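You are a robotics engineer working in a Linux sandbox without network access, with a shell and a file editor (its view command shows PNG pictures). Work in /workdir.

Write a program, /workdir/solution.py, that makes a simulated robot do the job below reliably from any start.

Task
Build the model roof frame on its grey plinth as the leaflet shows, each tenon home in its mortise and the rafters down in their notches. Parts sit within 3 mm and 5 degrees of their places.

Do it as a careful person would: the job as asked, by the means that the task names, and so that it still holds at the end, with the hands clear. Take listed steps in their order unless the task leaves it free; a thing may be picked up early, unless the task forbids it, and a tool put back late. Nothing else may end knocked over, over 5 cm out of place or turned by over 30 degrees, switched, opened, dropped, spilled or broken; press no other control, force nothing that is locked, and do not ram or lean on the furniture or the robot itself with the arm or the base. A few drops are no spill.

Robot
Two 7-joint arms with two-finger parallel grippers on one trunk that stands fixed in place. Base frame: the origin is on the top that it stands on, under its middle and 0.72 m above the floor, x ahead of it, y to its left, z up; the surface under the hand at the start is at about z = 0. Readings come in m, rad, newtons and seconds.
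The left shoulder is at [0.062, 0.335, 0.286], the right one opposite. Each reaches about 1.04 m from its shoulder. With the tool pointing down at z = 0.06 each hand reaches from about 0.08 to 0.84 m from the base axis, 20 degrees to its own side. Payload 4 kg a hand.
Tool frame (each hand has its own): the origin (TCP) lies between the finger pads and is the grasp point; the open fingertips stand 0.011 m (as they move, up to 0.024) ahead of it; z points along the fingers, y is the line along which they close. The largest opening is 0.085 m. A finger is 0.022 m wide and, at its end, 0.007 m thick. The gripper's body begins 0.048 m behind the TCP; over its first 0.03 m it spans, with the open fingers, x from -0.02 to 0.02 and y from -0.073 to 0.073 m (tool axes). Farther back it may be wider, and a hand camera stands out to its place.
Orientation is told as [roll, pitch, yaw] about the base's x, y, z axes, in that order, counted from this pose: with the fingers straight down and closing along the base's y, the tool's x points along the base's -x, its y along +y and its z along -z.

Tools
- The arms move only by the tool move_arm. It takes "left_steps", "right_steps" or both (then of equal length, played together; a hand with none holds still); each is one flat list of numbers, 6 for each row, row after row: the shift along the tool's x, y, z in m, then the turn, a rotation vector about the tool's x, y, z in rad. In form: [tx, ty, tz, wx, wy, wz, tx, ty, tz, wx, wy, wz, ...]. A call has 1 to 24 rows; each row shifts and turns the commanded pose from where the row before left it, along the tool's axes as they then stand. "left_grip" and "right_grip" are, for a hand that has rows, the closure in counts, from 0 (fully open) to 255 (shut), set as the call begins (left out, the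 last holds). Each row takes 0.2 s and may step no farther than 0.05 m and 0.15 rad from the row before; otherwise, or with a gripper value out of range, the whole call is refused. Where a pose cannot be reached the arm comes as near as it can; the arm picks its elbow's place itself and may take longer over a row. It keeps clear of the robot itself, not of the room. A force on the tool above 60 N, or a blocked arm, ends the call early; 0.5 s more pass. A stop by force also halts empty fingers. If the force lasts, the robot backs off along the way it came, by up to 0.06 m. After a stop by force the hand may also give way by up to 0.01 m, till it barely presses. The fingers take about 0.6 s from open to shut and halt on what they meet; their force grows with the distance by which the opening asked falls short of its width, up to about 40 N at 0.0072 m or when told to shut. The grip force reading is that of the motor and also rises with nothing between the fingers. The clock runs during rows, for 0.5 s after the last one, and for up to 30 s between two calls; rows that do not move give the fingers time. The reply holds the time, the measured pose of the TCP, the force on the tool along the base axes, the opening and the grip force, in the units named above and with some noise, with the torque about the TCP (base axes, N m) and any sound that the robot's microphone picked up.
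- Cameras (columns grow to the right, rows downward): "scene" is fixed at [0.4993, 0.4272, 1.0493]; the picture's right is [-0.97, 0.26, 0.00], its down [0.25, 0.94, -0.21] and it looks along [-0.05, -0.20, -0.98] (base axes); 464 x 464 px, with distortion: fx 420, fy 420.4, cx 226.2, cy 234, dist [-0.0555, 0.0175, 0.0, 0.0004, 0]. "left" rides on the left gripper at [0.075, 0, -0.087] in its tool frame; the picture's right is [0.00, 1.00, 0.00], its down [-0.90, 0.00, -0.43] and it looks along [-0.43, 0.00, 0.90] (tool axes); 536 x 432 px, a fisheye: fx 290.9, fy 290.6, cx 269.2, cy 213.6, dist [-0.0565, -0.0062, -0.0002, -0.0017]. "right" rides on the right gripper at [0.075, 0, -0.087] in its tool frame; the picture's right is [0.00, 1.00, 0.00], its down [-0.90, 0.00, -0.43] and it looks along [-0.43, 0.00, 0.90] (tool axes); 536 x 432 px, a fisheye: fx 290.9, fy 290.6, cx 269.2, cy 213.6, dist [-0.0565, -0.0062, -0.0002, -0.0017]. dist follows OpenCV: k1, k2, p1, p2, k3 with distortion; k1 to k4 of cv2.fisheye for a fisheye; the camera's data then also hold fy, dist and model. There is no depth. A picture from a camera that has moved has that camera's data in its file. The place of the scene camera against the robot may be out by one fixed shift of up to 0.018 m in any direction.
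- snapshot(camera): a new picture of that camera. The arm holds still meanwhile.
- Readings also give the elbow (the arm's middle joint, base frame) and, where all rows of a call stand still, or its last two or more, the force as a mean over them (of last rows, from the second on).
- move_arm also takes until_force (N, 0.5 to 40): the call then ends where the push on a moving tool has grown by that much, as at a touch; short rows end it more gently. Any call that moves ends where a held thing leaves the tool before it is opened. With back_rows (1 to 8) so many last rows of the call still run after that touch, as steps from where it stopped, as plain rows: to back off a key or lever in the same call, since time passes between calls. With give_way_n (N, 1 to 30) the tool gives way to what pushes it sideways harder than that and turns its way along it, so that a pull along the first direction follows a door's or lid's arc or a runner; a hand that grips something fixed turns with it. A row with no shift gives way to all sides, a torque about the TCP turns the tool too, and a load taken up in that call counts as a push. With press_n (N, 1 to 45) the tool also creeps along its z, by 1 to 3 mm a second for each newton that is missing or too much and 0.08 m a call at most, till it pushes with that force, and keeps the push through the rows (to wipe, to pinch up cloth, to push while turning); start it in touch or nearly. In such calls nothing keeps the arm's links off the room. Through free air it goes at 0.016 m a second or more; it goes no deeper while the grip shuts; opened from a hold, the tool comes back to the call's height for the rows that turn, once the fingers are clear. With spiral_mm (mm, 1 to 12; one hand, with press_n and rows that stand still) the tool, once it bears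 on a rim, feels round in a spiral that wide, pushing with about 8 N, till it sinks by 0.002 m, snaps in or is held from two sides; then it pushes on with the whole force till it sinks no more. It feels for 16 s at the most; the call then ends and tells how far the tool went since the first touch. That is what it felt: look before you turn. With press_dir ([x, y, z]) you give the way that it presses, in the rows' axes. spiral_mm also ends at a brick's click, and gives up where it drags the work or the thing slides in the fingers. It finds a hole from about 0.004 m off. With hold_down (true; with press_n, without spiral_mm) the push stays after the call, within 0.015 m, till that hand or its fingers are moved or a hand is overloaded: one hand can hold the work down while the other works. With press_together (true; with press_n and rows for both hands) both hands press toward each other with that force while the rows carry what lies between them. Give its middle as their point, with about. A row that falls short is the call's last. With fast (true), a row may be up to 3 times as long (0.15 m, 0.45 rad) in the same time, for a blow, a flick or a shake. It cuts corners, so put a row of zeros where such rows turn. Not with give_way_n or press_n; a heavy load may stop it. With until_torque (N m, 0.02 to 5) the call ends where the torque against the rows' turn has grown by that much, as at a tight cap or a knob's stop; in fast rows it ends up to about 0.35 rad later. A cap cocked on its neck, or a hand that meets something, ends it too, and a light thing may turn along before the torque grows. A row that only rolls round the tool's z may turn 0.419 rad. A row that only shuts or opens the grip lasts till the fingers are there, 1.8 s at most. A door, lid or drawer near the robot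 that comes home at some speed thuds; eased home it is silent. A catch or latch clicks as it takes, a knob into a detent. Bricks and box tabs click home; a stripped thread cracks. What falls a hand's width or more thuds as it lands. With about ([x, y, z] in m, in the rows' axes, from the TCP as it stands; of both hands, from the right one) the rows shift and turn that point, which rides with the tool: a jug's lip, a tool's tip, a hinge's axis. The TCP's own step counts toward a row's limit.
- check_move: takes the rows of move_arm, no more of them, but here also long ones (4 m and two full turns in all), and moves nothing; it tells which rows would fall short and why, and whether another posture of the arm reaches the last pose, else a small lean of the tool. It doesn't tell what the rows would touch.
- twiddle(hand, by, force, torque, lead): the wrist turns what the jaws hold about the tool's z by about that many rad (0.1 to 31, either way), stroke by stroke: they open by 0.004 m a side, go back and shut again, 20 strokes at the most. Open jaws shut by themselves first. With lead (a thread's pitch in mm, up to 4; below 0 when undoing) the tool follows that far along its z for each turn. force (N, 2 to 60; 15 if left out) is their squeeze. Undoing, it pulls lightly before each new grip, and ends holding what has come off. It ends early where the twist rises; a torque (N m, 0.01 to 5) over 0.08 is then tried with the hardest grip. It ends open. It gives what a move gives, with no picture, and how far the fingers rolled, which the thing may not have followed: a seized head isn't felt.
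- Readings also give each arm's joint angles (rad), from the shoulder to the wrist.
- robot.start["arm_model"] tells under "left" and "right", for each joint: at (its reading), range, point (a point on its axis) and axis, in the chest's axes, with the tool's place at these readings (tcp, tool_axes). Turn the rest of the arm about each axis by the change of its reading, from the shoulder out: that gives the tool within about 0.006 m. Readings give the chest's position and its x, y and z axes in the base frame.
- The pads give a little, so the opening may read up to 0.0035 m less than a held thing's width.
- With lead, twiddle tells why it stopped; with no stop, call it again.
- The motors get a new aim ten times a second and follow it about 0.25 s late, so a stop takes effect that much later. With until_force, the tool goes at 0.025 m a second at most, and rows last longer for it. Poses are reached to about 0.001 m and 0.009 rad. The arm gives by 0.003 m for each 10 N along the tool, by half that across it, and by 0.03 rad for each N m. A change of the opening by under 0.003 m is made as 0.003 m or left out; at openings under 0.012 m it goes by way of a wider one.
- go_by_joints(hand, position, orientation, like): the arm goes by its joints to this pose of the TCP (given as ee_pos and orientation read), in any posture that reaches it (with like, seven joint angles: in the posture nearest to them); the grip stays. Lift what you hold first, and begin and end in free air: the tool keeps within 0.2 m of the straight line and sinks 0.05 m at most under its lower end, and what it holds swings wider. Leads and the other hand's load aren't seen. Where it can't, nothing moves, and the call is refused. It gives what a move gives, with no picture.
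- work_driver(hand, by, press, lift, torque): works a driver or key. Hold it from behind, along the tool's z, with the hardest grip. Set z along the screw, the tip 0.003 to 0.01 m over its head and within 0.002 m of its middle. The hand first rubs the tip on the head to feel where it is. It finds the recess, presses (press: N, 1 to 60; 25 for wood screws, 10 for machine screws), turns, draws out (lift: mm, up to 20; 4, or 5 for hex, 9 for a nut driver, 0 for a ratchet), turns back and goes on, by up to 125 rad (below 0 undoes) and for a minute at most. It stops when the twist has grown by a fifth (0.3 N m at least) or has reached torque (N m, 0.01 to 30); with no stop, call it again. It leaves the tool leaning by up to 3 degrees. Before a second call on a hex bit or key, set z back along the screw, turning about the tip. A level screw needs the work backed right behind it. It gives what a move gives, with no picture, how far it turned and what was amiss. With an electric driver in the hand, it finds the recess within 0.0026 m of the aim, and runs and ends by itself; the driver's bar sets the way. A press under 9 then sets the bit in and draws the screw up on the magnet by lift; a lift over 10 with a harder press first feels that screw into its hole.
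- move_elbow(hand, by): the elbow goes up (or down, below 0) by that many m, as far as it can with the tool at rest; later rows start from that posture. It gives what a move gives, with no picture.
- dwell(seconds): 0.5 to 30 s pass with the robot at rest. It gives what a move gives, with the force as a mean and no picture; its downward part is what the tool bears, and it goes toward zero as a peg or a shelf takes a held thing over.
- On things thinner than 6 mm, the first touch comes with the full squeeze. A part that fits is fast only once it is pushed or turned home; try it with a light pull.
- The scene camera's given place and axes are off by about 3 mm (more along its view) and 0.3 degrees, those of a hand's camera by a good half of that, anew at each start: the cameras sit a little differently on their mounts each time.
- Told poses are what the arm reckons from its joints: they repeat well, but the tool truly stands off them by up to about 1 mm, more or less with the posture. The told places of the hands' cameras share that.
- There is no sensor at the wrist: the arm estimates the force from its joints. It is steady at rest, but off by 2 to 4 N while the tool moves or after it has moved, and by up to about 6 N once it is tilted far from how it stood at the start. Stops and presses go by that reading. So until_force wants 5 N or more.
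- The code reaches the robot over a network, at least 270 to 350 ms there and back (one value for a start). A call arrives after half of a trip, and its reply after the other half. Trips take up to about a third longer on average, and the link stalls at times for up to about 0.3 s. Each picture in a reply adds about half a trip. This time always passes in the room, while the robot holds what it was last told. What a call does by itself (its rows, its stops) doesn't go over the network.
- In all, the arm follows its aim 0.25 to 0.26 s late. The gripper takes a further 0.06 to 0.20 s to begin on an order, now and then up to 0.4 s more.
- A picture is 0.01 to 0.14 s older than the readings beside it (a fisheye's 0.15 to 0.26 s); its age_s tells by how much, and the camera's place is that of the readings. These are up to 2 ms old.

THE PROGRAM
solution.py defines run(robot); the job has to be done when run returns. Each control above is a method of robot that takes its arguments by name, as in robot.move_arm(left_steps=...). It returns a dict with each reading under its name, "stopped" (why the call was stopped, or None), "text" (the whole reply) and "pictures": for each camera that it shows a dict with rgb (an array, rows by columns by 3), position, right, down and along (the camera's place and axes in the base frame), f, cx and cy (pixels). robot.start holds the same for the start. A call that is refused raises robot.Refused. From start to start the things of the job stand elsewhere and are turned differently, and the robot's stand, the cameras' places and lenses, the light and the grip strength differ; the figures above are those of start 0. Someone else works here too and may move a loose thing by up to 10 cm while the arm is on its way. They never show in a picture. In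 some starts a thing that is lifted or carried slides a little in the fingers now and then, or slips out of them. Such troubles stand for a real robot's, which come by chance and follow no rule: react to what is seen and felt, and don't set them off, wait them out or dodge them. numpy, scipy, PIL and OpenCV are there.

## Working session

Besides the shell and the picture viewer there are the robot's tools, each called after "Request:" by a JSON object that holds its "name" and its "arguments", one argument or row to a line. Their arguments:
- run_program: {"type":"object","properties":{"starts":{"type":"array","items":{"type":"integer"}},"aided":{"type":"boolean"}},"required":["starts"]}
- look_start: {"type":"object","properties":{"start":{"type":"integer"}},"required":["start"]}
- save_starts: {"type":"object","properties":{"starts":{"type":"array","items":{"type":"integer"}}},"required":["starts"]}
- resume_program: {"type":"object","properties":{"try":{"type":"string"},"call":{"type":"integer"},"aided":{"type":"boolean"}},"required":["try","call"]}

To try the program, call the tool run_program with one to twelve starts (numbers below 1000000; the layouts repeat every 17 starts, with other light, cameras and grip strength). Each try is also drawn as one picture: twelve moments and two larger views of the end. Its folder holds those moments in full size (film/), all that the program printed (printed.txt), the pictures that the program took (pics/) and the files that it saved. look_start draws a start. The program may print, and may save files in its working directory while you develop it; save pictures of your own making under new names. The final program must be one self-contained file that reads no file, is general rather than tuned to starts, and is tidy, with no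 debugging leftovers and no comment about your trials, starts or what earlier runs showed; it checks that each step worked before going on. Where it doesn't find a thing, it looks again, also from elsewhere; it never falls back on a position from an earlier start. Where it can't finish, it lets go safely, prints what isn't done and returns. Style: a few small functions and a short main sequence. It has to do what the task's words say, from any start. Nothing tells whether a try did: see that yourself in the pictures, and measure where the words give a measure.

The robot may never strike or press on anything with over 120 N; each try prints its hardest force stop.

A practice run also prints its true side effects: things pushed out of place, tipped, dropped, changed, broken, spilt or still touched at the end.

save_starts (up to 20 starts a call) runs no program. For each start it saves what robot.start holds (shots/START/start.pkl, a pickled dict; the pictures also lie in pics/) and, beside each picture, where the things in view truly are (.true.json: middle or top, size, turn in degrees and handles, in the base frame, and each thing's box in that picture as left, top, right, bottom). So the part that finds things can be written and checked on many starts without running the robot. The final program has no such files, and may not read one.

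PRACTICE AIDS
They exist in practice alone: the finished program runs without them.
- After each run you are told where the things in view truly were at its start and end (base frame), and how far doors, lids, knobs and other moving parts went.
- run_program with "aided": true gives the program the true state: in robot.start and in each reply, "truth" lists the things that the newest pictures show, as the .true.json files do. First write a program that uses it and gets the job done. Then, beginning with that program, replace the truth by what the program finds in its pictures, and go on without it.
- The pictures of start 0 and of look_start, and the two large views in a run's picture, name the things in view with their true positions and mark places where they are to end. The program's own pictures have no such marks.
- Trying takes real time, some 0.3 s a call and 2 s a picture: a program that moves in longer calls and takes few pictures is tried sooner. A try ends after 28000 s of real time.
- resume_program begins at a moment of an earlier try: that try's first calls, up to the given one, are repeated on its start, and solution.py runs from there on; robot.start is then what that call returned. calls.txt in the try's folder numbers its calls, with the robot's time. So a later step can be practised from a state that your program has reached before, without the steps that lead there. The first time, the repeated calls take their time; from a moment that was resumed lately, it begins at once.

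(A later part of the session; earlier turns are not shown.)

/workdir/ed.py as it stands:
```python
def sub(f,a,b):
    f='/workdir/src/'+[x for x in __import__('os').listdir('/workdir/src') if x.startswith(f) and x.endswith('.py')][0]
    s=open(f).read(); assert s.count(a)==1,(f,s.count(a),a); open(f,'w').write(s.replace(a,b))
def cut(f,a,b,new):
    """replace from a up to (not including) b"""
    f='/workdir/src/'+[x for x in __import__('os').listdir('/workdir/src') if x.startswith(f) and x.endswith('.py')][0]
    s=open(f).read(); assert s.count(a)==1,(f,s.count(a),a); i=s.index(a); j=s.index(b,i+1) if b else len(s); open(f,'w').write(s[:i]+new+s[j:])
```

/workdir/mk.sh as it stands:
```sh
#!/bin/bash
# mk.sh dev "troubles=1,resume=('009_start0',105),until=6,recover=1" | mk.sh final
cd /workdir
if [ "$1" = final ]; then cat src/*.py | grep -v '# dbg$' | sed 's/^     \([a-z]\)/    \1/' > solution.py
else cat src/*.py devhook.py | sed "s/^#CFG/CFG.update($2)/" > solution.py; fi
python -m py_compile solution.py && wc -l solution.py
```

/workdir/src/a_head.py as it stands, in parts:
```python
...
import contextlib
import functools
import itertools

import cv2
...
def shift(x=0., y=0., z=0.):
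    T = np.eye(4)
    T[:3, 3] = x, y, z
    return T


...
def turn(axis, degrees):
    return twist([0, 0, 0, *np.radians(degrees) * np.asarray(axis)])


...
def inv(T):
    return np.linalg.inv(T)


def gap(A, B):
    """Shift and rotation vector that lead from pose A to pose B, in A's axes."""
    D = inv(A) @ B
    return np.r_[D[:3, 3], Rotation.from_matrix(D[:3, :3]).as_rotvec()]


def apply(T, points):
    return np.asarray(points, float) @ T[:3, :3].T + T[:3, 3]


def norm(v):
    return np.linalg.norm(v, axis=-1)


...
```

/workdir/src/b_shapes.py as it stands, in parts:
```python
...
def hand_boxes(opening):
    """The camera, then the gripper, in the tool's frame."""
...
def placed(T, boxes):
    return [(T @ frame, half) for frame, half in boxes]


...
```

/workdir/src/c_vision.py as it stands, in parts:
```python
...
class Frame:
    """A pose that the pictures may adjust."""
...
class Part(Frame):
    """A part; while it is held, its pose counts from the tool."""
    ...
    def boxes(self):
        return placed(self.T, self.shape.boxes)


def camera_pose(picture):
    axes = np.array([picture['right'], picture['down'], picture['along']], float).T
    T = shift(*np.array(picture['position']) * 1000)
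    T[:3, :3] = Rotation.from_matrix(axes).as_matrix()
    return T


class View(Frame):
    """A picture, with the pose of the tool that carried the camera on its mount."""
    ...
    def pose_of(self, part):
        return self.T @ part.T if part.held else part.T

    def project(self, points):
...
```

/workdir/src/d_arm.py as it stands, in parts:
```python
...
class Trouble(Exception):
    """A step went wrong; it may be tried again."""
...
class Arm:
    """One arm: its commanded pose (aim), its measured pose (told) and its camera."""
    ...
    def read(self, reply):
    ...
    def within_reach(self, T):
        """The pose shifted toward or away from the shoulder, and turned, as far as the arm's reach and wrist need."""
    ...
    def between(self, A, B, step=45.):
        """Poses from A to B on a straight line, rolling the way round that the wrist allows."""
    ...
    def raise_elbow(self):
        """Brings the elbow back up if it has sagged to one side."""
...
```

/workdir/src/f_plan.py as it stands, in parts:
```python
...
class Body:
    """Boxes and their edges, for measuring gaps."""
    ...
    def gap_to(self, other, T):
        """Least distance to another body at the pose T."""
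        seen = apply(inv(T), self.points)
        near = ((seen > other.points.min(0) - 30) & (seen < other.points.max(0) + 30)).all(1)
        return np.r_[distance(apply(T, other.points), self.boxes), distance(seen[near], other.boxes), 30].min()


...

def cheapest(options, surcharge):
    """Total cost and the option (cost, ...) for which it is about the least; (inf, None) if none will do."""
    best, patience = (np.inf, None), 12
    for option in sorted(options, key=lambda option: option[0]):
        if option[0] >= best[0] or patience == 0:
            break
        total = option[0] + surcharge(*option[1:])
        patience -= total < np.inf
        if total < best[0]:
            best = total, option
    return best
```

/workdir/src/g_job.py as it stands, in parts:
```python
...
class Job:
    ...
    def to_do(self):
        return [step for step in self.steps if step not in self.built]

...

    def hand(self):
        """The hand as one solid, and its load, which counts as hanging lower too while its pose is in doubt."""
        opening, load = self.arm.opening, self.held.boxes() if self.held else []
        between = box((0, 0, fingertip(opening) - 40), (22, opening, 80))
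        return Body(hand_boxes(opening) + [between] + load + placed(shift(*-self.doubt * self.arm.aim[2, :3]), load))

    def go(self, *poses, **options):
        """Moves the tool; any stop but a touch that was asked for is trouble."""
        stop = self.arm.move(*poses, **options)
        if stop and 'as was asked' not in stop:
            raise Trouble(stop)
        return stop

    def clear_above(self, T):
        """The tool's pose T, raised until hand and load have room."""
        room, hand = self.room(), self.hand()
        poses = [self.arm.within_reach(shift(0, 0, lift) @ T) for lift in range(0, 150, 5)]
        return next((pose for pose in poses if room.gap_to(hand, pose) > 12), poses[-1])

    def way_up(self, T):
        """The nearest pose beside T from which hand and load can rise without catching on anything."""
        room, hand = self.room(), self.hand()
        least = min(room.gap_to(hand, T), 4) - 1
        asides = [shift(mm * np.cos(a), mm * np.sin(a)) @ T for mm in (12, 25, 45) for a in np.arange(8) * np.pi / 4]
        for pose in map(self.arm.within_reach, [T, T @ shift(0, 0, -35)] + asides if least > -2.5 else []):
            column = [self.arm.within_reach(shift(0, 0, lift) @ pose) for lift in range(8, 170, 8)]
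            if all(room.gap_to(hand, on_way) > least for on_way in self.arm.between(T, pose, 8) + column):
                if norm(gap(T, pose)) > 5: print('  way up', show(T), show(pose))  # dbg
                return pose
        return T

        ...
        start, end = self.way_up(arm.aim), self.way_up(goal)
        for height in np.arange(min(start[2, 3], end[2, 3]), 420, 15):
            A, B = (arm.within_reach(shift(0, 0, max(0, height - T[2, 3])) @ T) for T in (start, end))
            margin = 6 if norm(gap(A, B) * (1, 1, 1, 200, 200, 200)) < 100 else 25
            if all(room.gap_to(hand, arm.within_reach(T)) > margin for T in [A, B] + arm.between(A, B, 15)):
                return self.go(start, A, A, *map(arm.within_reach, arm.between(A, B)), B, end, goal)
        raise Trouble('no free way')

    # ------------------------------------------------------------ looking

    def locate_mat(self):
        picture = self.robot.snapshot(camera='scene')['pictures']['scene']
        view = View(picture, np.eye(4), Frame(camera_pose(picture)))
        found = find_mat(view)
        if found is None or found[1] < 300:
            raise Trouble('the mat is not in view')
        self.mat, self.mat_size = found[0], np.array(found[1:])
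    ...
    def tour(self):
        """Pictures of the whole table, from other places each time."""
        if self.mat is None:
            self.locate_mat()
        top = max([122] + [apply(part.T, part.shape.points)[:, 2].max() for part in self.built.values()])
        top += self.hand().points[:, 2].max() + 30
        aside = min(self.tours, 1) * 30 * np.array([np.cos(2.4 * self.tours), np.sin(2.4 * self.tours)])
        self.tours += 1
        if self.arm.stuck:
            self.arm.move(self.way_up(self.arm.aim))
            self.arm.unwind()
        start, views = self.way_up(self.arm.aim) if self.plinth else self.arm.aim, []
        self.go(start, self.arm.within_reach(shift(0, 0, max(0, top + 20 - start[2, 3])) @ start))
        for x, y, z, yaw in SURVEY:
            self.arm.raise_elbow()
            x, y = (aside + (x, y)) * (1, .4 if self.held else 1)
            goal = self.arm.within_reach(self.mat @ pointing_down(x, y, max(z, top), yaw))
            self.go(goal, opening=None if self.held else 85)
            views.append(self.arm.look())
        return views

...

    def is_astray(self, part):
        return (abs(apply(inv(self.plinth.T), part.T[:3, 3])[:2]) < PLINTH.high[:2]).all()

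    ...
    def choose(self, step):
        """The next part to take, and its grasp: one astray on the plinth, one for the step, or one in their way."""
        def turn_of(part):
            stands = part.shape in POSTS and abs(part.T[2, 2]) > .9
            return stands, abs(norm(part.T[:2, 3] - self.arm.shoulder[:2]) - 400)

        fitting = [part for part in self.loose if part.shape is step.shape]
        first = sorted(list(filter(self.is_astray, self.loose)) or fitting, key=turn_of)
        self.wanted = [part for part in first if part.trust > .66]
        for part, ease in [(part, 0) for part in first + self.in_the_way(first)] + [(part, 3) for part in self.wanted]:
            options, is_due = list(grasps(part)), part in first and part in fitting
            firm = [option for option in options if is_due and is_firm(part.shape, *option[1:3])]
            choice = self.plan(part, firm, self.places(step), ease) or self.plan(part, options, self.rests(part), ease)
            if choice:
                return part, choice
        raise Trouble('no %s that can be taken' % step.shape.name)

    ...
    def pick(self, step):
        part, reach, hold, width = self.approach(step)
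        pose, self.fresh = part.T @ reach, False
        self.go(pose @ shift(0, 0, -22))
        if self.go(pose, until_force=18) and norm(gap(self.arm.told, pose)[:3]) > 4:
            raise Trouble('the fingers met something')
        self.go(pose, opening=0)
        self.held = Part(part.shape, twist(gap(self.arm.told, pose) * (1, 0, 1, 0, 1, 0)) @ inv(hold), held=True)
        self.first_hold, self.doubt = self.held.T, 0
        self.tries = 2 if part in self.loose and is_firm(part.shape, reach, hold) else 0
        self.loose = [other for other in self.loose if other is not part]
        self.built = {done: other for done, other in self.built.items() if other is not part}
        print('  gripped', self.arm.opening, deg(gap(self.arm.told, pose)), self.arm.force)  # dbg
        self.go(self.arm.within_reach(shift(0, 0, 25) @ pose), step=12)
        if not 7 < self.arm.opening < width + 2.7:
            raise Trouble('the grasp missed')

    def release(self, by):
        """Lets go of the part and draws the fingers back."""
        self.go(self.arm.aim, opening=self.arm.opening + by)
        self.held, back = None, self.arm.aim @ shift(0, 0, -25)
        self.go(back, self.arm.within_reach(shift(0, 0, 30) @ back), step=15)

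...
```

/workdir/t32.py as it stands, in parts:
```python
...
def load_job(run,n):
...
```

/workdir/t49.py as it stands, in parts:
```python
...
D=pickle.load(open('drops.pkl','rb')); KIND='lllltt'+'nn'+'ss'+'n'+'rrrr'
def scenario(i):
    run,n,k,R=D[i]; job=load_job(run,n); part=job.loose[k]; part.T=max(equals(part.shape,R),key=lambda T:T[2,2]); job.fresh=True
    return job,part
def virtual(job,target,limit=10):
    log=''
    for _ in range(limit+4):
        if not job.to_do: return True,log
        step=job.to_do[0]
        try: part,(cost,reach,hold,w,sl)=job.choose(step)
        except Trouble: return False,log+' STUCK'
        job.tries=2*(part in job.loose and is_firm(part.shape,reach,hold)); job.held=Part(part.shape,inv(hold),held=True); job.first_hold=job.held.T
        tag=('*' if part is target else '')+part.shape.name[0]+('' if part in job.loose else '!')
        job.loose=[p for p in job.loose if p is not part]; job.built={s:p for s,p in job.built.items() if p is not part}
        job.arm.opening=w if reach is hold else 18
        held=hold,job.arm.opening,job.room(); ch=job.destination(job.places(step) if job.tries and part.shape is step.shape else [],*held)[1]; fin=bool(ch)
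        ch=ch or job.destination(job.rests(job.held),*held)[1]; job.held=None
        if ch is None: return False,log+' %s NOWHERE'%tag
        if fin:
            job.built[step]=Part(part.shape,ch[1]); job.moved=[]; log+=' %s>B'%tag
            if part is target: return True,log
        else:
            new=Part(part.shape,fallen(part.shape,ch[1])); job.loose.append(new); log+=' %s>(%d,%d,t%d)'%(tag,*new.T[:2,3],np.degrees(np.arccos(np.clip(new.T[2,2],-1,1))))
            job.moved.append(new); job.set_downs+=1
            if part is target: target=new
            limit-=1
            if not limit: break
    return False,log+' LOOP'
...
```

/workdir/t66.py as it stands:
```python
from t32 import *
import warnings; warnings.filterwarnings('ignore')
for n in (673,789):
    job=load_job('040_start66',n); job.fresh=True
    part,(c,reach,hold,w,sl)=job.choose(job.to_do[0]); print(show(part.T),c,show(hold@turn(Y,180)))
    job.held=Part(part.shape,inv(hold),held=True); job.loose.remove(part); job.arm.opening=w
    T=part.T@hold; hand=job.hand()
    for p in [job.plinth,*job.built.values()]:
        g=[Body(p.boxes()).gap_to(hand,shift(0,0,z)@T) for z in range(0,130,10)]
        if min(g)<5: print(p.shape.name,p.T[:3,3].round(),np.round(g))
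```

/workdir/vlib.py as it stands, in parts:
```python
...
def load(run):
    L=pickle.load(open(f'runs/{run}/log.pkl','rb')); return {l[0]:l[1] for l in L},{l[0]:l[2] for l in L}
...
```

```bash
cd /workdir; cat > dev.py <<'E'
import glob, pickle, sys, time, os
exec(''.join(open(f).read() for f in sorted(glob.glob('/workdir/%s/*.py' % os.environ.get('SRC', 'src')))))
np.set_printoptions(precision=2, suppress=True, linewidth=200)
STATE = {'n': 0}
def show(T): return '%s %s' % (T[:3, 3].round(1), Rotation.from_matrix(T[:3, :3]).as_euler('xyz', degrees=True).round(1))
def deg(g): return np.r_[g[:3], np.degrees(g[3:])]
class Fake:
    Refused = KeyError
    def __init__(s, start): s.start = start
def load_run(run):
    d = pickle.load(open(f'runs/{run}/log.pkl', 'rb')); arm = Arm(Fake(d['start']), 'left'); V = []
    for e in d['log']:
        if e['cam'] == 'scene': v = View(e['pic'], np.eye(4), Frame(camera_pose(e['pic'])))
        else:
            arm.read(e['read']); v = View(e['pic'], arm.told, arm.mount, arm.opening)
        v.e = e; V.append(v)
    return d, arm, V
def draw(v, parts, colour=(0, 0, 255)):
    im = v.rgb[..., ::-1].copy()
    for p in parts:
        for u in v.project(apply(v.pose_of(p), p.shape.points)):
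            if abs(u).max() < 2000: cv2.circle(im, tuple(int(round(a)) for a in u), 0, colour)
    return im
E
cp dev.py dev_keep.py; time python t66.py
```

```text
[375.5 196.5  58.8] [-33.6   0.1 -90.2] 28.36961044655913 [-47.1 -21.5  -2.7] [ 57.3 -32.8  49.9]
notched beam [506. 229. 124.] [ 7.  7.  6. -0. -6. -5. -5. -6. -0.  6. 13. 21. 29.]
notched beam [504. 119. 125.] [30. 30. 30. 26. 19. 13.  7.  2.  2.  4.  9. 15. 20.]
tie beam [420. 175. 109.] [ 0.  0.  3.  8. 14. 19. 24. 30. 30. 30. 30. 30. 30.]
notched beam [505. 174. 177.] [ 6.  3.  2.  1.  1.  6.  8.  1. -5. -5. -6. -5. -4.]
[545.2 171.5 150.3] [ 0.1  0.1 89.7] 0.0 [-0.  0. 63.] [ 0. -0.  0.]Traceback (most recent call last):
  File "/workdir/t66.py", line 6, in <module>
    job.held=Part(part.shape,inv(hold),held=True); job.loose.remove(part); job.arm.opening=w
                                                   ~~~~~~~~~~~~~~~~^^^^^^
ValueError: list.remove(x): x not in list

real	0m9.134s
user	0m9.144s
sys	0m0.162s
```

```bash
cd /workdir; cat ed.py; cat > e9.py <<'E'
from ed import *
sub('a','import functools\n','import functools\nimport heapq\n')
cut('g','    def way_up(self, T):','    # ------------------------------------------------------------ looking','''    def way_out(self, T, hand, without=None):
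        """The poses that lead from T, past all that would catch, to where the hand can rise freely; or None."""
        things = [Body(part.boxes()) for part in self.parts if part is not without and not part.held]
        things.append(Body(self.holders + self.plinth.boxes(), self.scenery))
        first = np.array([thing.gap_to(hand, T) for thing in things])
        moves = [*itertools.product((0, -8, 8), (0, -8, 8), (8, 0)), -8 * T[:3, 2]]
        queue, seen = [(0, [(0, 0, 0)])], set()
        while queue and len(seen) < 4000:
            cost, way = heapq.heappop(queue)
            if way[-1][2] > 165:
                count = 1 + [spot[:2] for spot in way].index(way[-1][:2])
                if count > 1: print('  way out', show(T), np.round(way[count - 1]), round(cost), len(seen))  # dbg
                return [self.arm.within_reach(shift(*spot) @ T) for spot in way[:count]]
            if (cell := tuple(np.round(np.divide(way[-1], 6)))) not in seen:
                seen.add(cell)
                pose = self.arm.within_reach(shift(*way[-1]) @ T)
                gaps = np.array([thing.gap_to(hand, pose) for thing in things])
                cost += max(0, *np.minimum(first - 1, 4) - gaps) ** 2
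                for move in (moves if gaps.min() > -3.5 else moves[:1]) * all(gaps > np.minimum(first - 1.5, -1)):
                    heapq.heappush(queue, (cost + norm(move[:2]), way + [tuple(np.add(way[-1], move))]))
        print('  no way out', show(T), len(seen))  # dbg

    def way_up(self, T):
        return self.way_out(T, self.hand(0)) or [T]

    def travel(self, goal):
        """Goes up, across at the least height that clears everything, and down."""
        arm, room, hand = self.arm, self.room(), self.hand(self.doubt)
        arm.raise_elbow()
        out, down = self.way_up(arm.aim), self.way_up(goal)[::-1]
        for height in np.arange(min(out[-1][2, 3], down[0][2, 3]), 420, 15):
            A, B = (arm.within_reach(shift(0, 0, max(0, height - T[2, 3])) @ T) for T in (out[-1], down[0]))
            margin = 6 if norm(gap(A, B) * (1, 1, 1, 200, 200, 200)) < 100 else 25
            if all(room.gap_to(hand, arm.within_reach(T)) > margin for T in [A, B] + arm.between(A, B, 15)):
                return self.go(*out, A, A, *map(arm.within_reach, arm.between(A, B)), B, *down, goal)
        raise Trouble('no free way')

''')
sub('g','''    def hand(self):
        """The hand as one solid, and its load, which counts as hanging lower too while its pose is in doubt."""''','''    def hand(self, doubt):
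        """The hand as one solid, and its load, which counts as hanging lower too, by the doubt in its pose."""''')
sub('g','shift(*-self.doubt * self.arm.aim[2, :3])','shift(*-doubt * self.arm.aim[2, :3])')
sub('g','''        room, hand = self.room(), self.hand()
''','''        room, hand = self.room(), self.hand(self.doubt)
''')
sub('g','self.hand().points','self.hand(self.doubt).points')
sub('g','self.arm.move(self.way_up(self.arm.aim))','self.arm.move(*self.way_up(self.arm.aim))')
sub('g','''        start, views = self.way_up(self.arm.aim) if self.plinth else self.arm.aim, []
        self.go(start, self.arm.within_reach(shift(0, 0, max(0, top + 20 - start[2, 3])) @ start))
''','''        out, views = self.way_up(self.arm.aim), []
        self.go(*out, self.arm.within_reach(shift(0, 0, max(0, top + 20 - out[-1][2, 3])) @ out[-1]))
''')
sub('g','return self.way_out(T, self.hand(0)) or [T]','return self.plinth and self.way_out(T, self.hand(0)) or [T]')
sub('g','''        self.go(self.arm.within_reach(shift(0, 0, 25) @ pose), step=12)
''','''        out = self.way_up(shift(0, 0, 2) @ pose)
        self.go(*out, self.arm.within_reach(shift(0, 0, 23) @ out[-1]), step=12)
''')
sub('g','''            if choice:
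                return part, choice
''','''            if choice and self.comes_out(part, *choice[1:4:2]):
                return part, choice
''')
sub('g','''    def is_astray(self, part):''','''    def comes_out(self, part, reach, width):
        return self.way_out(part.T @ reach, Body(hand_boxes(width) + placed(inv(reach), part.shape.boxes)), part)

    def is_astray(self, part):''')
sub('g','self.arm.aim @ shift(0, 0, -25)\n        self.go(back, self.arm.within_reach(shift(0, 0, 30)','self.arm.aim @ shift(0, 0, -35)\n        self.go(back, self.arm.within_reach(shift(0, 0, 20)')
E
python e9.py; cat > t66.py <<'E'
from t32 import *
import warnings; warnings.filterwarnings('ignore')
for n in (673,789):
    job=load_job('040_start66',n); job.fresh=True
    t=time.time(); part,(c,reach,hold,w,sl)=job.choose(job.to_do[0]); print(show(part.T),c,show(hold@turn(Y,180)),time.time()-t)
    if n==789:
        part=[p for p in job.loose if p.T[2,3]<50][0]; hold=shift(-72.2,21.5,-27.8); hold[:3,:3]=Rotation.from_euler('xyz',[-99.9,-44.1,14],degrees=True).as_matrix(); hold=hold@turn(Y,180); w=16.4
    job.held=Part(part.shape,inv(hold),held=True); job.loose.remove(part); job.arm.opening=w
    T=part.T@hold; hand=job.hand(0); t=time.time(); out=job.way_up(shift(0,0,2)@T); print(time.time()-t,[tuple((o[:3,3]-T[:3,3]).round().astype(int).tolist()) for o in out])
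    for p in [job.plinth,*job.built.values()]:
        g=[Body(p.boxes()).gap_to(hand,P) for P in out+[shift(0,0,z)@out[-1] for z in range(0,130,10)]]
        if min(g)<5: print(p.shape.name,p.T[:3,3].round(),np.round(g))
E
time python t66.py
```

```text
def sub(f,a,b):
    f='/workdir/src/'+[x for x in __import__('os').listdir('/workdir/src') if x.startswith(f) and x.endswith('.py')][0]
    s=open(f).read(); assert s.count(a)==1,(f,s.count(a),a); open(f,'w').write(s.replace(a,b))
def cut(f,a,b,new):
    """replace from a up to (not including) b"""
    f='/workdir/src/'+[x for x in __import__('os').listdir('/workdir/src') if x.startswith(f) and x.endswith('.py')][0]
    s=open(f).read(); assert s.count(a)==1,(f,s.count(a),a); i=s.index(a); j=s.index(b,i+1) if b else len(s); open(f,'w').write(s[:i]+new+s[j:])
  way out [356.3 243.6  68.6] [143.6   5.4 146.8] [-32   0  16] 32 333
[375.5 196.5  58.8] [-33.6   0.1 -90.2] 28.36961044655913 [-47.1 -21.5  -2.7] [ 57.3 -32.8  49.9] 5.734538555145264
  way out [356.3 243.6  70.6] [143.6   5.4 146.8] [-32   0  16] 32 312
1.3208019733428955 [(0, 0, 2), (-8, 0, 2), (-16, 0, 10), (-24, 0, 18), (-32, 0, 18)]
tie beam [420. 175. 109.] [ 0.  8. 16. 24. 30. 30. 30. 30. 30. 30. 30. 30. 30. 30. 30. 30. 30. 30.]
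notched beam [505. 174. 177.] [ 5. 12. 17. 23. 30. 30. 30. 27. 20. 14.  7.  5.  5.  7. 12. 18. 23. 29.]
[545.2 171.5 150.3] [ 0.1  0.1 89.7] 0.0 [-0.  0. 63.] [ 0. -0.  0.] 4.761430978775024
  way out [401.9 286.1  60.5] [-178.6   10.6  132.8] [-10.  42.  64.] 46 761
3.1393704414367676 [(0, 0, 2), (-8, 8, 2), (-9, 9, 10), (-10, 10, 18), (-10, 10, 26), (-10, 10, 34), (-10, 10, 42), (-10, 10, 50), (-10, 18, 50), (-10, 26, 50), (-10, 26, 58), (-10, 26, 66), (-10, 34, 66), (-10, 42, 66)]
plinth [505. 174.  31.] [ 2.  2. 10. 18. 26. 30. 30. 30. 30. 30. 30. 30. 30. 30. 30. 30. 30. 30. 30. 30. 30. 30. 30. 30. 30. 30. 30.]
long post [421. 230.  76.] [ 2.  2.  2.  2.  2.  2.  2.  2.  7. 13. 13. 13. 18. 24. 24. 25. 29. 29. 30. 30. 30. 30. 30. 30. 30. 30. 30.]
notched beam [506. 228. 125.] [ 8. 20. 21. 21. 21. 21. 21. 23. 23. 23. 15.  7.  7.  8.  8.  4.  4.  4.  7. 16. 26. 30. 30. 30. 30. 30. 30.]
real	0m15.947s
user	0m15.783s
sys	0m0.198s
```

```bash
cd /workdir; cat > e9.py <<'E'
from ed import *
cut('g','    def way_out(self, T, hand, without=None):','    def way_up','''    def way_out(self, T, hand, without=None):
        """The poses that lead from T, past all that would catch, to where the hand can rise freely; or None."""
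        things = [Body(part.boxes()) for part in (*self.built.values(), *self.loose) if part is not without]
        things.append(Body(self.plinth.boxes() + self.holders, self.scenery))

        def pose(spot):
            return self.arm.within_reach(shift(*spot) @ T)

        way = escape(lambda spot: np.array([thing.gap_to(hand, at) for at in [pose(spot)] for thing in things]), -T[:3, 2])
        if not way or len(way) > 1: print('  way out', show(T), way and np.round(way[-1]))  # dbg
        return way and list(map(pose, way))

''')
sub('g','''        def pose(spot):
            return self.arm.within_reach(shift(*spot) @ T)

        way = escape(lambda spot: np.array([thing.gap_to(hand, at) for at in [pose(spot)] for thing in things]), -T[:3, 2])
''','''        def gaps_at(spot):
            pose = self.arm.within_reach(shift(*spot) @ T)
            return np.array([thing.gap_to(hand, pose) for thing in things])

        way = escape(gaps_at, -T[:3, 2])
''')
sub('g','list(map(pose, way))','[self.arm.within_reach(shift(*spot) @ T) for spot in way]')
sub('f','def cheapest(options','''def escape(gaps_at, backward):
    """The shifts, up and aside, that lead most easily to where the way up is free; None if there are none."""
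    first, queue, seen = gaps_at((0, 0, 0)), [(0, [(0, 0, 0)])], set()
    moves = [*itertools.product((0, -8, 8), (0, -8, 8), (8, 0)), 8 * backward]
    while queue and len(seen) < 4000:
        cost, way = heapq.heappop(queue)
        x, y, z = way[-1]
        if z > 165:
            return way[:1 + [spot[:2] for spot in way].index((x, y))]
        if (x // 6, y // 6, z // 6) in seen:
            continue
        seen.add((x // 6, y // 6, z // 6))
        gaps, margin = gaps_at((x, y, z)), min(4 + np.hypot(x, y) / 4, 12)
        cost += max(0, *np.minimum(first - 1, margin) - gaps) ** 2
        if all(gaps > np.minimum(first - 1.5, -1)):
            for move in moves if gaps.min() > -3.5 else moves[:1]:
                effort = norm(move[:2]) * max(1, 3 - gaps.min() / 3)
                heapq.heappush(queue, (cost + effort, way + [tuple(np.add(way[-1], move))]))


def cheapest(options''')
E
python e9.py; time python t66.py; cat t54.py
```

```text
  way out [356.3 243.6  68.6] [143.6   5.4 146.8] [-32   0  16]
[375.5 196.5  58.8] [-33.6   0.1 -90.2] 28.36961044655913 [-47.1 -21.5  -2.7] [ 57.3 -32.8  49.9] 5.414651393890381
  way out [356.3 243.6  70.6] [143.6   5.4 146.8] [-32   0  16]
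0.8626120090484619 [(0, 0, 2), (-8, 0, 2), (-8, 0, 10), (-16, 0, 18), (-24, 0, 18), (-32, 0, 18)]
tie beam [420. 175. 109.] [ 0.  8.  8. 16. 24. 30. 30. 30. 30. 30. 30. 30. 30. 30. 30. 30. 30. 30. 30.]
notched beam [505. 174. 177.] [ 5. 12. 10. 15. 23. 30. 30. 30. 27. 20. 14.  7.  5.  5.  7. 12. 18. 23. 29.]
[545.2 171.5 150.3] [ 0.1  0.1 89.7] 0.0 [-0.  0. 63.] [ 0. -0.  0.] 4.621803045272827
  way out [401.9 286.1  60.5] [-178.6   10.6  132.8] [ 0 48 56]
2.77093243598938 [(0, 0, 2), (0, 0, 10), (0, 0, 18), (0, 8, 18), (0, 8, 26), (0, 8, 34), (0, 8, 42), (0, 8, 50), (0, 16, 50), (0, 24, 50), (0, 24, 58), (0, 32, 58), (0, 40, 58), (0, 48, 58)]
plinth [505. 174.  31.] [ 2. 10. 18. 18. 26. 30. 30. 30. 30. 30. 30. 30. 30. 30. 30. 30. 30. 30. 30. 30. 30. 30. 30. 30. 30. 30. 30.]
long post [421. 230.  76.] [ 2.  2.  2.  8.  8.  8.  8.  8. 13. 18. 18. 24. 29. 30. 30. 30. 30. 30. 30. 30. 30. 30. 30. 30. 30. 30. 30.]
# planning-only run of whole builds from each run's first survey
from t49 import *
for run in sys.argv[1:]:
    d=pickle.load(open(f'runs/{run}/saves.pkl','rb')); job=load_job(run,min(d['saves'])); t=time.time(); out=''
    while job.to_do:
        with contextlib.redirect_stdout(io.StringIO()):
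            try: ok,log=virtual(job,None,6)
            except IndexError: break
        out+=log
        if 'LOOP' not in log or out.count('(')>8: break
    print(run,int(run.split('start')[1])%17,len(job.built),out.replace(' LOOP','').replace('>B',''),'%ds'%(time.time()-t),flush=True)
real	0m14.699s
user	0m14.586s
sys	0m0.167s
```

```bash
cd /workdir; cat > e9.py <<'E'
from ed import *
sub('f','''        gaps, margin = gaps_at((x, y, z)), min(4 + np.hypot(x, y) / 4, 12)
        cost += max(0, *np.minimum(first - 1, margin) - gaps) ** 2
''','''        gaps, wanted = gaps_at((x, y, z)), np.minimum(first - 1, 4) + min(np.hypot(x, y) / 4, 7)
        cost += max(0, *wanted - gaps) ** 2
''')
E
python e9.py; time python t66.py
python - <<'E'
s=open('t49.py').read()
s=s.replace("        job.tries=2*","        way=job.comes_out(part,reach,w) if hasattr(job,'comes_out') else [0]; log+=' W%s'%(way[-1][:3,3]-way[0][:3,3]).round().astype(int) if len(way)>1 else ''\n        job.tries=2*")
open('t49.py','w').write(s)
E
head -20 o54a.txt o54b.txt | cut -c1-150; ls -d runs/*/saves.pkl | wc -l
```

```text
  way out [356.3 243.6  68.6] [143.6   5.4 146.8] [-40   0  24]
[375.5 196.5  58.8] [-33.6   0.1 -90.2] 28.36961044655913 [-47.1 -21.5  -2.7] [ 57.3 -32.8  49.9] 5.72846794128418
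  way out [356.3 243.6  70.6] [143.6   5.4 146.8] [-40   0  24]
1.0937492847442627 [(0, 0, 2), (-8, 0, 2), (-8, 0, 10), (-16, 0, 18), (-24, 0, 18), (-32, 0, 26), (-40, 0, 26)]
tie beam [420. 175. 109.] [ 0.  8.  8. 16. 24. 30. 30. 30. 30. 30. 30. 30. 30. 30. 30. 30. 30. 30. 30. 30.]
notched beam [505. 174. 177.] [ 5. 12. 10. 15. 23. 30. 30. 30. 30. 24. 18. 13. 11. 11. 13. 18. 23. 29. 30. 30.]
[545.2 171.5 150.3] [ 0.1  0.1 89.7] 0.0 [-0.  0. 63.] [ 0. -0.  0.] 4.795902490615845
  way out [401.9 286.1  60.5] [-178.6   10.6  132.8] [-1. 49. 56.]
2.753835439682007 [(0, 0, 2), (0, 0, 10), (0, 0, 18), (0, 8, 18), (-1, 9, 26), (-1, 9, 34), (-1, 9, 42), (-1, 9, 50), (-1, 17, 50), (-1, 25, 50), (-1, 25, 58), (-1, 33, 58), (-1, 41, 58), (-1, 49, 58)]
plinth [505. 174.  31.] [ 2. 10. 18. 18. 26. 30. 30. 30. 30. 30. 30. 30. 30. 30. 30. 30. 30. 30. 30. 30. 30. 30. 30. 30. 30. 30. 30.]
long post [421. 230.  76.] [ 2.  2.  2.  8.  8.  8.  8.  8. 13. 19. 19. 24. 29. 30. 30. 30. 30. 30. 30. 30. 30. 30. 30. 30. 30. 30. 30.]
==> o54a.txt <==
016_start35 1 15  l l l l t t>(729,261,t90) t>(558,333,t0) t n n>(554,327,t0) n s s n>(737,320,t0) n r r r r 23s
018_start21 4 15  l l l l t>(465,294,t0) t t n n s s n>(720,215,t0) n r r r r 14s
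018_start23 6 15  l l l l t>(442,332,t0) t t n n s s n>(523,322,t0) n r r r r 11s
017_start25 8 15  l l l l t t n n s s n>(687,246,t0) n r r r r 8s
024_start44 10 15  l l l l t t n n s s n>(737,209,t0) n r r r r 7s
014_start29 12 15  l l l l t>(447,312,t0) t t>(410,322,t0) t n n s s n>(722,203,t0) n r r r r 23s
016_start31 14 15  l l l l t t n n s s n>(727,192,t0) n r r r r 10s
014_start33 16 15  l l l l t t n n>(592,286,t0) n s s n>(580,315,t0) n r r r r 12s

==> o54b.txt <==
016_start20 3 15  l l l l t t n n>(493,316,t0) n s s n>(736,212,t0) n r r r r 12s
013_start22 5 15  l l l l t t n n>(549,316,t0) n s s n>(581,327,t0) n r r r r 11s
017_start24 7 15  l l l l t t n n s s n>(721,184,t0) n r r r r 8s
013_start26 9 15  l l l l t t n n>(570,301,t0) n s s n>(590,315,t0) n r r r r 11s
016_start28 11 15  l l l l t t>(514,302,t0) t n n s s n r r r r 10s
014_start30 13 15  l l l l t t n n s s n>(643,329,t0) n r r r r 11s
023_start49 15 15  l l l l t t n n s s n>(697,289,t0) n r r r r 8s
024_start53 2 15  l l l l t t n n s s n>(680,317,t0) n r r r r 7s
036_start58 7 15  l l l l t t n n s s n>(699,175,t0) n r r r r 7s
036_start56 5 15  l l l l t t n n>(580,312,t0) n s s n>(733,309,t0) n r r r r 11s
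036_start61 10 15  l l l l t t n n s s n>(705,192,t0) n r r r r 7s
42
real	0m15.364s
user	0m15.221s
sys	0m0.173s
```

```bash
cd /workdir; python - <<'E'
s=open('t49.py').read()
s=s.replace("        job.tries=2*","        job.arm.opening=w+sl; log+=W('A',job.way_up(part.T@reach@shift(0,0,-50)))\n        job.tries=2*")
s=s.replace("*held)[1]; job.held=None","*held)[1]\n        if ch: log+=W('G',job.way_up(shift(0,0,step.depth+14 if fin else 15)@ch[1]@hold))\n        job.held=None")
s=s.replace("def scenario","def W(tag,way): return ' %s%s'%(tag,(way[-1][:3,3]-way[0][:3,3]).round().astype(int)) if len(way)>1 else ''\ndef scenario")
open('t49.py','w').write(s)
E
export OMP_NUM_THREADS=1 OPENBLAS_NUM_THREADS=1; (python t54.py $(cut -d' ' -f1 o54a.txt) 036_start58 > o54c.txt 2>&1 & python t54.py $(cut -d' ' -f1 o54b.txt|head -8) > o54d.txt 2>&1; wait); cat o54c.txt o54d.txt
```

```text
016_start35 1 15  l l l l t t>(729,261,t90) t>(558,333,t0) t n n>(554,327,t0) n s s n>(737,320,t0) n r r r r 29s
018_start21 4 15  l l l l t>(465,294,t0) t t n n s s n>(720,215,t0) n r r r r 20s
018_start23 6 15  l l l l t>(442,332,t0) t t n n s s n>(523,322,t0) n r r r r 16s
017_start25 8 15  l l l l t t n n s s n>(687,246,t0) n r r r r 14s
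024_start44 10 15  l l l l t t n n s s n>(737,209,t0) n r r r r 13s
014_start29 12 15  l l l l t>(447,312,t0) t t>(410,322,t0) t n n s s n>(722,203,t0) n r r r r 29s
016_start31 14 15  l l l l t t n n s s n>(727,192,t0) n r r r r 15s
014_start33 16 15  l l l l t t n n>(592,286,t0) n s s n>(580,315,t0) n r r r r 17s
036_start58 7 15  l l l l t t n n s s n>(699,175,t0) n r r r r 12s
016_start20 3 15  l l l l t t n n>(493,316,t0) n s s n>(736,212,t0) n r r r r 18s
013_start22 5 15  l l l l t t n n>(549,316,t0) n s s n>(581,327,t0) n r r r r 17s
017_start24 7 15  l l l l t t n n s s n>(721,184,t0) n r r r r 14s
013_start26 9 15  l l l l t t n n>(570,301,t0) n s s n>(590,315,t0) n r r r r 17s
016_start28 11 15  l l l l t t>(514,302,t0) t n n s s n r r r r 16s
014_start30 13 15  l l l l t t n n s s n>(643,329,t0) n r r r r 17s
023_start49 15 15  l l l l t t n n s s n>(697,289,t0) n r r r r 13s
024_start53 2 15  l l l l t t n n s s n>(680,317,t0) n r r r r 13s
```

```bash
cd /workdir; cp -r src src_bak32; export OMP_NUM_THREADS=1 OPENBLAS_NUM_THREADS=1; (SRC=src_bak32 nohup python t49.py ltnsr 0 1 > o49w.txt 2>&1 &) ; ./mk.sh dev "troubles=6,resume=('040_start66',673)"
```

```text
1808 solution.py
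```

Request:
{"name": "resume_program", "arguments": {
  "try": "040_start66",
  "call": 673
}}

```text
start 66: the program ran to its end; ended at 1630 s after 74 calls; force stops 0; side effects: none; picture: runs/041_start66/film.png
truly, at the start (base frame, m): model plinth middle [0.505, 0.174, 0.02], turned 179.0 degrees; long model post middle [0.301, 0.278, 0.067], turned 179.0 degrees; long model post middle [0.253, 0.279, 0.067], turned 179.0 degrees; long model post middle [0.205, 0.279, 0.067], turned 179.0 degrees; long model post middle [0.302, 0.326, 0.067], turned 179.0 degrees; model tie beam middle [0.586, 0.298, 0.017], turned 76.0 degrees; short model post middle [0.254, 0.327, 0.048], turned 179.0 degrees; model tie beam middle [0.415, 0.312, 0.017], turned -91.0 degrees; short model post middle [0.206, 0.327, 0.048], turned 179.0 degrees; notched model beam middle [0.71, 0.196, 0.017], turned -91.0 degrees; notched model beam middle [0.758, 0.196, 0.017], turned -91.0 degrees; notched model beam middle [0.83, 0.153, 0.017], turned 78.0 degrees; model rafter pair middle [0.323, 0.149, 0.067], turned 179.0 degrees; model rafter pair middle [0.277, 0.149, 0.067], turned 179.0 degrees; model rafter pair middle [0.231, 0.15, 0.067], turned 179.0 degrees; model rafter pair middle [0.185, 0.151, 0.067], turned 179.0 degrees
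truly, at the end (base frame, m): model plinth middle [0.505, 0.174, 0.02], turned 179.0 degrees; long model post middle [0.591, 0.228, 0.076], turned 179.0 degrees; long model post middle [0.421, 0.23, 0.076], turned -91.0 degrees; long model post middle [0.42, 0.12, 0.076], turned 179.0 degrees; long model post middle [0.59, 0.118, 0.076], turned 89.0 degrees; model tie beam middle [0.421, 0.175, 0.109], turned -1.0 degrees; short model post middle [0.591, 0.173, 0.143], turned 180.0 degrees; model tie beam middle [0.591, 0.173, 0.109], turned -1.0 degrees; short model post middle [0.421, 0.174, 0.143], turned -90.0 degrees; notched model beam middle [0.504, 0.119, 0.125], turned 0.0 degrees; notched model beam middle [0.506, 0.229, 0.125], turned -1.0 degrees; notched model beam middle [0.506, 0.174, 0.177], turned 0.0 degrees; model rafter pair middle [0.617, 0.174, 0.151], turned 179.0 degrees; model rafter pair middle [0.546, 0.173, 0.151], turned -1.0 degrees; model rafter pair middle [0.466, 0.174, 0.151], turned -1.0 degrees; model rafter pair middle [0.394, 0.175, 0.151], turned -1.0 degrees
Trouble: it is not known how the rafter pair lies
The frame is built.
real 273 cpu 33 calls 747 pics 27
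```

```bash
cd /workdir; cut -c1-200 runs/041_start66/debug.txt | head -30; cat o49w.txt | cut -c1-170 | grep -v "^OK.* \*[a-z]>B [0-9]*s$" | head -30; wc -l o49w.txt
```

```text
STEP 14 rafter pair call 673 clock 1469.3 real 0
  way out [356.3 243.6  68.6] [143.6   5.4 146.8] [-40   0  24]
  pick [375.5 196.5  58.8] [-33.6   0.1 -90.2] cost 28.4 [-47.1 -21.5  -2.7] [ 57.3 -32.8  49.9] 16 12
  hover 0.88 [ 0.03  0.23  0.28 -0.02 -0.19 -0.19]
  gripped 16.6 [ 0.56  0.1   0.81 -0.21  0.12  0.01] [-2.3  1.   1.6]
  way out [356.7 243.6  70.5] [143.9   5.5 146.8] [-40   0  24]
    feel 682 [0.39 0.39 0.39 0.38] [ 0.12 -0.57  0.34  0.27 -0.19 -0.3 ]
  rest 72.1 [454.2 292.   64.6] [  0.    0.  179.4] hold [-46.4 -21.7  -2. ] [ 57.3 -32.9  49.8]
    feel 686 [0.29 0.14 0.14 0.25] [ 1.71 -0.97  0.11 -0.64 -4.05 -0.54]
  down [-0.26 -0.16  0.82  0.33 -0.    0.16] [-2.4 -1.9  5.7]
  lies [454.2 292.   64.6] [  0.    0.  179.4]
Trouble: it is not known how the rafter pair lies
STEP 14 rafter pair call 689 clock 1524.5 real 104
  elbow 36.08860330900484 [ 39.  40.  57.  71. -33.  86. -76.]
  elbow 9.088603309004839 [ 28.  34.  32.  70. -18.  81. -86.] [-0.32 -0.81 -0.43  0.    0.   -0.  ]
  seated rafter pair 0.23 [-0.93 -0.04 -0.08 -0.26  0.19  0.25]
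  seated rafter pair 0.92 [ 1.49  1.11  0.86 -0.1  -0.24 -0.24]
  seated rafter pair 0.81 [ 0.38  0.92  1.   -0.02 -0.07 -0.39]
  seated rafter pair 0.87 [ 1.35 -0.43  0.73  0.04  0.1  -0.13]
survey 708 14 r0.89(455,291,64,t0)
STEP 14 rafter pair call 708 clock 1555.1 real 147
  pick [455.1 291.6  64.6] [  -0.1   -0.2 -177.7] cost 0.0 [-0.  0. 63.] [ 0. -0.  0.] 12 12
  hover 0.96 [ 0.25  0.14  0.36 -0.07  0.13  0.02]
  gripped 12.200000000000001 [ 0.14  0.54 -0.32  0.01 -0.1   0.17] [-0.5  0.4  0.8]
    feel 716 [0.84 0.78 0.78 0.84] [ 1.28  0.    1.32  0.09 -0.75 -0.25]
  destination [392.7 175.6 150.1] [-0.1 -0.1 89.2] hold [-1.1  0.  61.4] [-0.1 -0.6  0.3]
    feel 718 [0.87 0.8  0.87 0.87] [-1.15 -0.14 -1.15 -0.04  0.72 -0.12]
  carriers ['0.91/156', '0.88/316', '0.89/288']
  mouths [ 0.06 -1.04  0.47 -0.63  0.47 -1.48]
    722 [ 0.26  1.1  13.48 -0.3   0.69 13.96 -0.12  1.31 13.72] F [-0.7  0.1  0.1] err [-0.06 -0.21 -0.06] view [ 0.36 -0.08  0.4 ] 0.84
FAIL s 69 step 9 at [479 213  40] rel [-84   9] t89  s!>(755,249,t89) r>(746,337,t0) r>(715,195,t0) STUCK 709s
FAIL l 123 step 3 at [113 264   9] rel [-379   84] t90  s>(656,234,t90) r>(439,73,t0) r>(636,71,t0) s>(752,115,t90) STUCK 117s
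123 o49w.txt
```

```bash
cd /workdir; grep -h FAIL o49[abcprt].txt o62*.txt o63*.txt o59*.txt | cut -c1-150 | sort | uniq | head -20; echo; grep " [WAG]\[" o49w.txt | cut -c1-200; python -c "
import pickle; print(len(pickle.load(open('drops.pkl','rb'))))"; ls -la o49*.txt; for f in t59.py t60.py t61.py t64.py; do echo "== $f"; head -c 700 $f; done
```

```text
FAIL l 1 step 1 at [459 274  18] rel [-51  96] t90  l>B l>B t>(581,315,t0) STUCK 154s
FAIL l 1 step 1 at [459 274  18] rel [-51  96] t90  l>B l>B t>(581,315,t0) r>(481,72,t0) r>(792,152,t0) STUCK 221s
FAIL l 1 t90  l>B l>B t>(581,315,t0) r>(481,72,t0) r>(792,152,t0) STUCK 200s | P(tw7 b88 v-0.41) B(tw-88 b36 v-0.40)
FAIL l 107 step 2 at [411 224  18] rel [-151   18] t90  l>B r>(615,309,t0) t>(726,206,t0) STUCK 227s
FAIL l 123 step 3 at [113 264   9] rel [-379   84] t90  s>(656,234,t90) r>(439,73,t0) r>(636,71,t0) s>(752,115,t90) STUCK 176s
FAIL l 123 step 3 at [113 264   9] rel [-379   84] t90  s>(664,217,t90) r>(424,287,t0) r>(455,66,t0) s>(752,115,t90) STUCK 113s
FAIL l 123 t90  s>(728,99,t90) r>(656,185,t0) r>(446,69,t0) s>(690,274,t90) STUCK 95s | P(tw0 b41 v-0.70) R(tw-44 b77 v-0.94)
FAIL l 135 step 0 at [460 269  18] rel [-36 103] t90  l>B l>B l>B t>(654,140,t0) t>(596,303,t0) STUCK 183s
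FAIL l 135 t90  l>B l>B l>B t>(654,140,t0) t>(596,315,t0) r>(419,301,t0) STUCK 222s | P(tw0 b37 v-0.90) R(tw0 b40 v-0.90)
FAIL l 151 step 1 at [616 170  40] rel [46  8] t89  *l>(729,155,t90) l>B l>B *l>(728,141,t90) *l>(729,155,t90) *l>(729,155,t90) *l>(729,155,t90) *l>(7
FAIL l 272 step 2 at [338 188  18] rel [-154    9] t90  l>B r>(659,169,t0) STUCK 140s
FAIL r 101 step 11 at [333 132  39] rel [-175  -47] t92  r>B r>B r>B *r>(736,194,t90) *r>(736,194,t90) *r>(736,194,t90) *r>(736,194,t90) *r>(736,194,t
FAIL r 104 step 14 at [295 174  36] rel [-267  -33] t112  STUCK 4s
FAIL r 11 step 11 at [408 148 174] rel [-82 -22] t62  *r>(726,186,t90) r>B r>B r>B *r>(726,186,t90) *r>(726,186,t90) *r>(726,186,t90) *r>(726,186,t90)
FAIL r 116 step 11 at [339 150  39] rel [-151  -23] t91  *r>(726,186,t90) r>B r>B r>B *r>(726,186,t90) *r>(726,186,t90) *r>(726,186,t90) *r>(726,186,t
FAIL r 117 step 12 at [424 206  38] rel [-138    1] t91  r>B r>B STUCK 16s
FAIL r 133 step 13 at [265 180  22] rel [-205   -6] t97  *r>(699,223,t90) r>B *r>(699,223,t90) *r>(699,223,t90) *r>(699,223,t90) *r>(699,223,t90) *r>(
FAIL r 14 step 14 at [222 152  35] rel [-269  -29] t112  *r>(729,191,t90) *r>(729,191,t90) *r>(729,191,t90) *r>(729,191,t90) *r>(729,191,t90) *r>(729,
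FAIL r 148 step 13 at [254 179  33] rel [-255   -1] t109  r>B *r>(736,194,t90) *r>(736,194,t90) *r>(736,194,t90) *r>(736,194,t90) *r>(736,194,t90) *r>
FAIL r 149 step 14 at [249 200  22] rel [-313   -8] t97  STUCK 2s

OK   r 28 step 13 at [315 169  39] rel [-176   -6] t92  W[-16   0   8] *r>(701,238,t90) r>B *r>(449,305,t0) *r>B 17s
OK   r 29 step 14 at [373 178  36] rel [-183  -16] t113  W[-13  -2  23] *r>(792,237,t90) *r>(511,306,t0) *r>B 14s
OK   r 43 step 13 at [408 184  36] rel [-162   10] t79  W[-16   8  24] *r>(773,224,t90) r>B *r>(529,295,t0) *r>B 18s
OK   l 48 step 3 at [358 137  39] rel [-131  -34] t63  W[ 8  0 40] *l>B 1s
OK   r 58 step 13 at [367 162  58] rel [-125  -17] t27  W[-44   5  38] *r>(427,299,t0) *r>B 9s
OK   s 84 step 9 at [348 188  33] rel [-144    9] t59  W[ 8 -8 48] *s>(740,212,t90) *s>B 17s
OK   s 99 step 9 at [380 234  43] rel [-129   56] t44  W[-19  20  40] *s>(722,253,t90) *s>B 20s
OK   r 101 step 11 at [333 132  39] rel [-175  -47] t92  W[-8  0  8] *r>(708,284,t90) r>B r>B *r>(446,300,t0) *r>B 9s
OK   s 113 step 8 at [553 164  40] rel [-13 -10] t89  W[ 0  8 64] *s>(767,256,t90) W[0 8 8] *s>B 15s
OK   s 114 step 9 at [333 185  18] rel [-174   -4] t89  r>(743,183,t0) r>(481,317,t0) W[-1 -5 30] *s>B 115s
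OK   r 116 step 11 at [339 150  39] rel [-151  -23] t91  W[-32  -8  56] *r>(697,247,t90) r>B r>B r>B *r>(456,301,t0) *r>B 23s
OK   r 117 step 12 at [424 206  38] rel [-138    1] t91  W[-48  -1  24] *r>(813,237,t90) r>B r>B *r>(718,283,t90) *r>(503,325,t0) *r>B 29s
300
-rw-r--r-- 1 agent agent 7324 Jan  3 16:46 o49a.txt
-rw-r--r-- 1 agent agent 7603 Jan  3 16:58 o49b.txt
-rw-r--r-- 1 agent agent  349 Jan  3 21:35 o49c.txt
-rw-r--r-- 1 agent agent 2844 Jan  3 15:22 o49p.txt
-rw-r--r-- 1 agent agent 5320 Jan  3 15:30 o49r.txt
-rw-r--r-- 1 agent agent 7230 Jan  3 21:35 o49t.txt
-rw-r--r-- 1 agent agent 9573 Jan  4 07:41 o49w.txt
== t59.py
# distribution of forearm twist / camera slope in planned recoveries
from t49 import *
import t49
def tw(arm,T):
    to_wrist = T[:3, 3] - arm.length * T[:3, 2] - arm.shoulder; span = norm(to_wrist); hinge = np.cross(Z, to_wrist) / norm(to_wrist[:2])
    droop = np.arccos(np.clip((span ** 2 + arm.fore ** 2 - arm.upper ** 2) / (2 * span * arm.fore), -1, 1))
    forearm = turn(hinge, np.degrees(droop))[:3, :3] @ to_wrist / span; axis = np.cross(forearm,T[:3, 2])
    return np.degrees(np.arccos(axis@hinge/norm(axis)))
ids=[i for i in range(len(D)) if KIND[i%15] in sys.argv[1] and D[i][3][2,3]>-20]
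for i in ids[int(sys.argv[2])::int(sys.argv[3])]:
    job,part=scenario(i); t=time.time(); T=part.== t60.py
from dev import *
import json
from scipy.optimize import least_squares
def V(n):
    d=json.load(open('runs/038_start58/pics/%s.json'%n)); d['rgb']=np.zeros((432,536,3),np.uint8); return View(d,np.eye(4),Frame(camera_pose(d)))
A,B,C=V('009_right'),V('013_left'),V('016_left')
for name,obs in dict(top=[(A,(810-536,248)),(B,(324,536-432))],foot=[(A,(888-536,133)),(B,(327,671-432)),(C,(981-536,615-432))]).items():
    r=least_squares(lambda p:np.concatenate([v.project(p)-uv for v,uv in obs]),[400,-100,50]); print(name,r.x,r.fun)
tiles=[]
for i in range(17):
    s=pickle.load(open('shots/%d/start.pkl'%i,'rb')); p=s['pictures']['scene']; v=View(p,np.eye(4),Frame(camera_pose(p)))
    g=np.stack(np.== t61.py
from dev import *
import json
tiles=[]
for f in sorted(glob.glob('runs/02[6-9]*/pics/003_scene.json')):
    p=json.load(open(f)); p['rgb']=cv2.imread(f[:-4]+'png')[...,::-1]; v=View(p,np.eye(4),Frame(camera_pose(p)))
    g=np.stack(np.meshgrid(np.arange(0,1000,4.),np.arange(200,-300,-4.),[0]),-1)[:,:,0]; uv=v.project(g).astype(np.float32)
    im=cv2.remap(v.rgb,uv[...,0],uv[...,1],cv2.INTER_LINEAR); m=find_mat(v)
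    for F,h in find_leaflet(v,m[0],m[2]):
        a,b=[(int(q[0]/4),int((200-q[1])/4)) for q in apply(F,[(-70,60,-140),(70,60,-140)])]; cv2.line(im,a,b,(255,0,0),1)
    tiles.append(im)
tiles=(tiles+[tiles[0]*0]*6)[:36]
cv2.imwrite('v.png',np.vstack([np.hstack(tiles[k:k+6]) for k in== t64.py
from t49 import *
for i in map(int,sys.argv[1:]):
    job,part=scenario(i); job.wanted=[part]
    for k in range(3):
        c=job.plan(part,list(grasps(part)),job.rests(part),3)
        print(i,k,c and (round(c[0]),c[3:],show(part.T@c[1]@turn(Y,180)),np.round(job.arm.posture(part.T@c[1])),job.room().gap_to(body_of_hand(round(c[3]+c[4])),part.T@c[1])),flush=True)
        if c: break
        job.loose.remove(job.in_the_way([part])[0])
```

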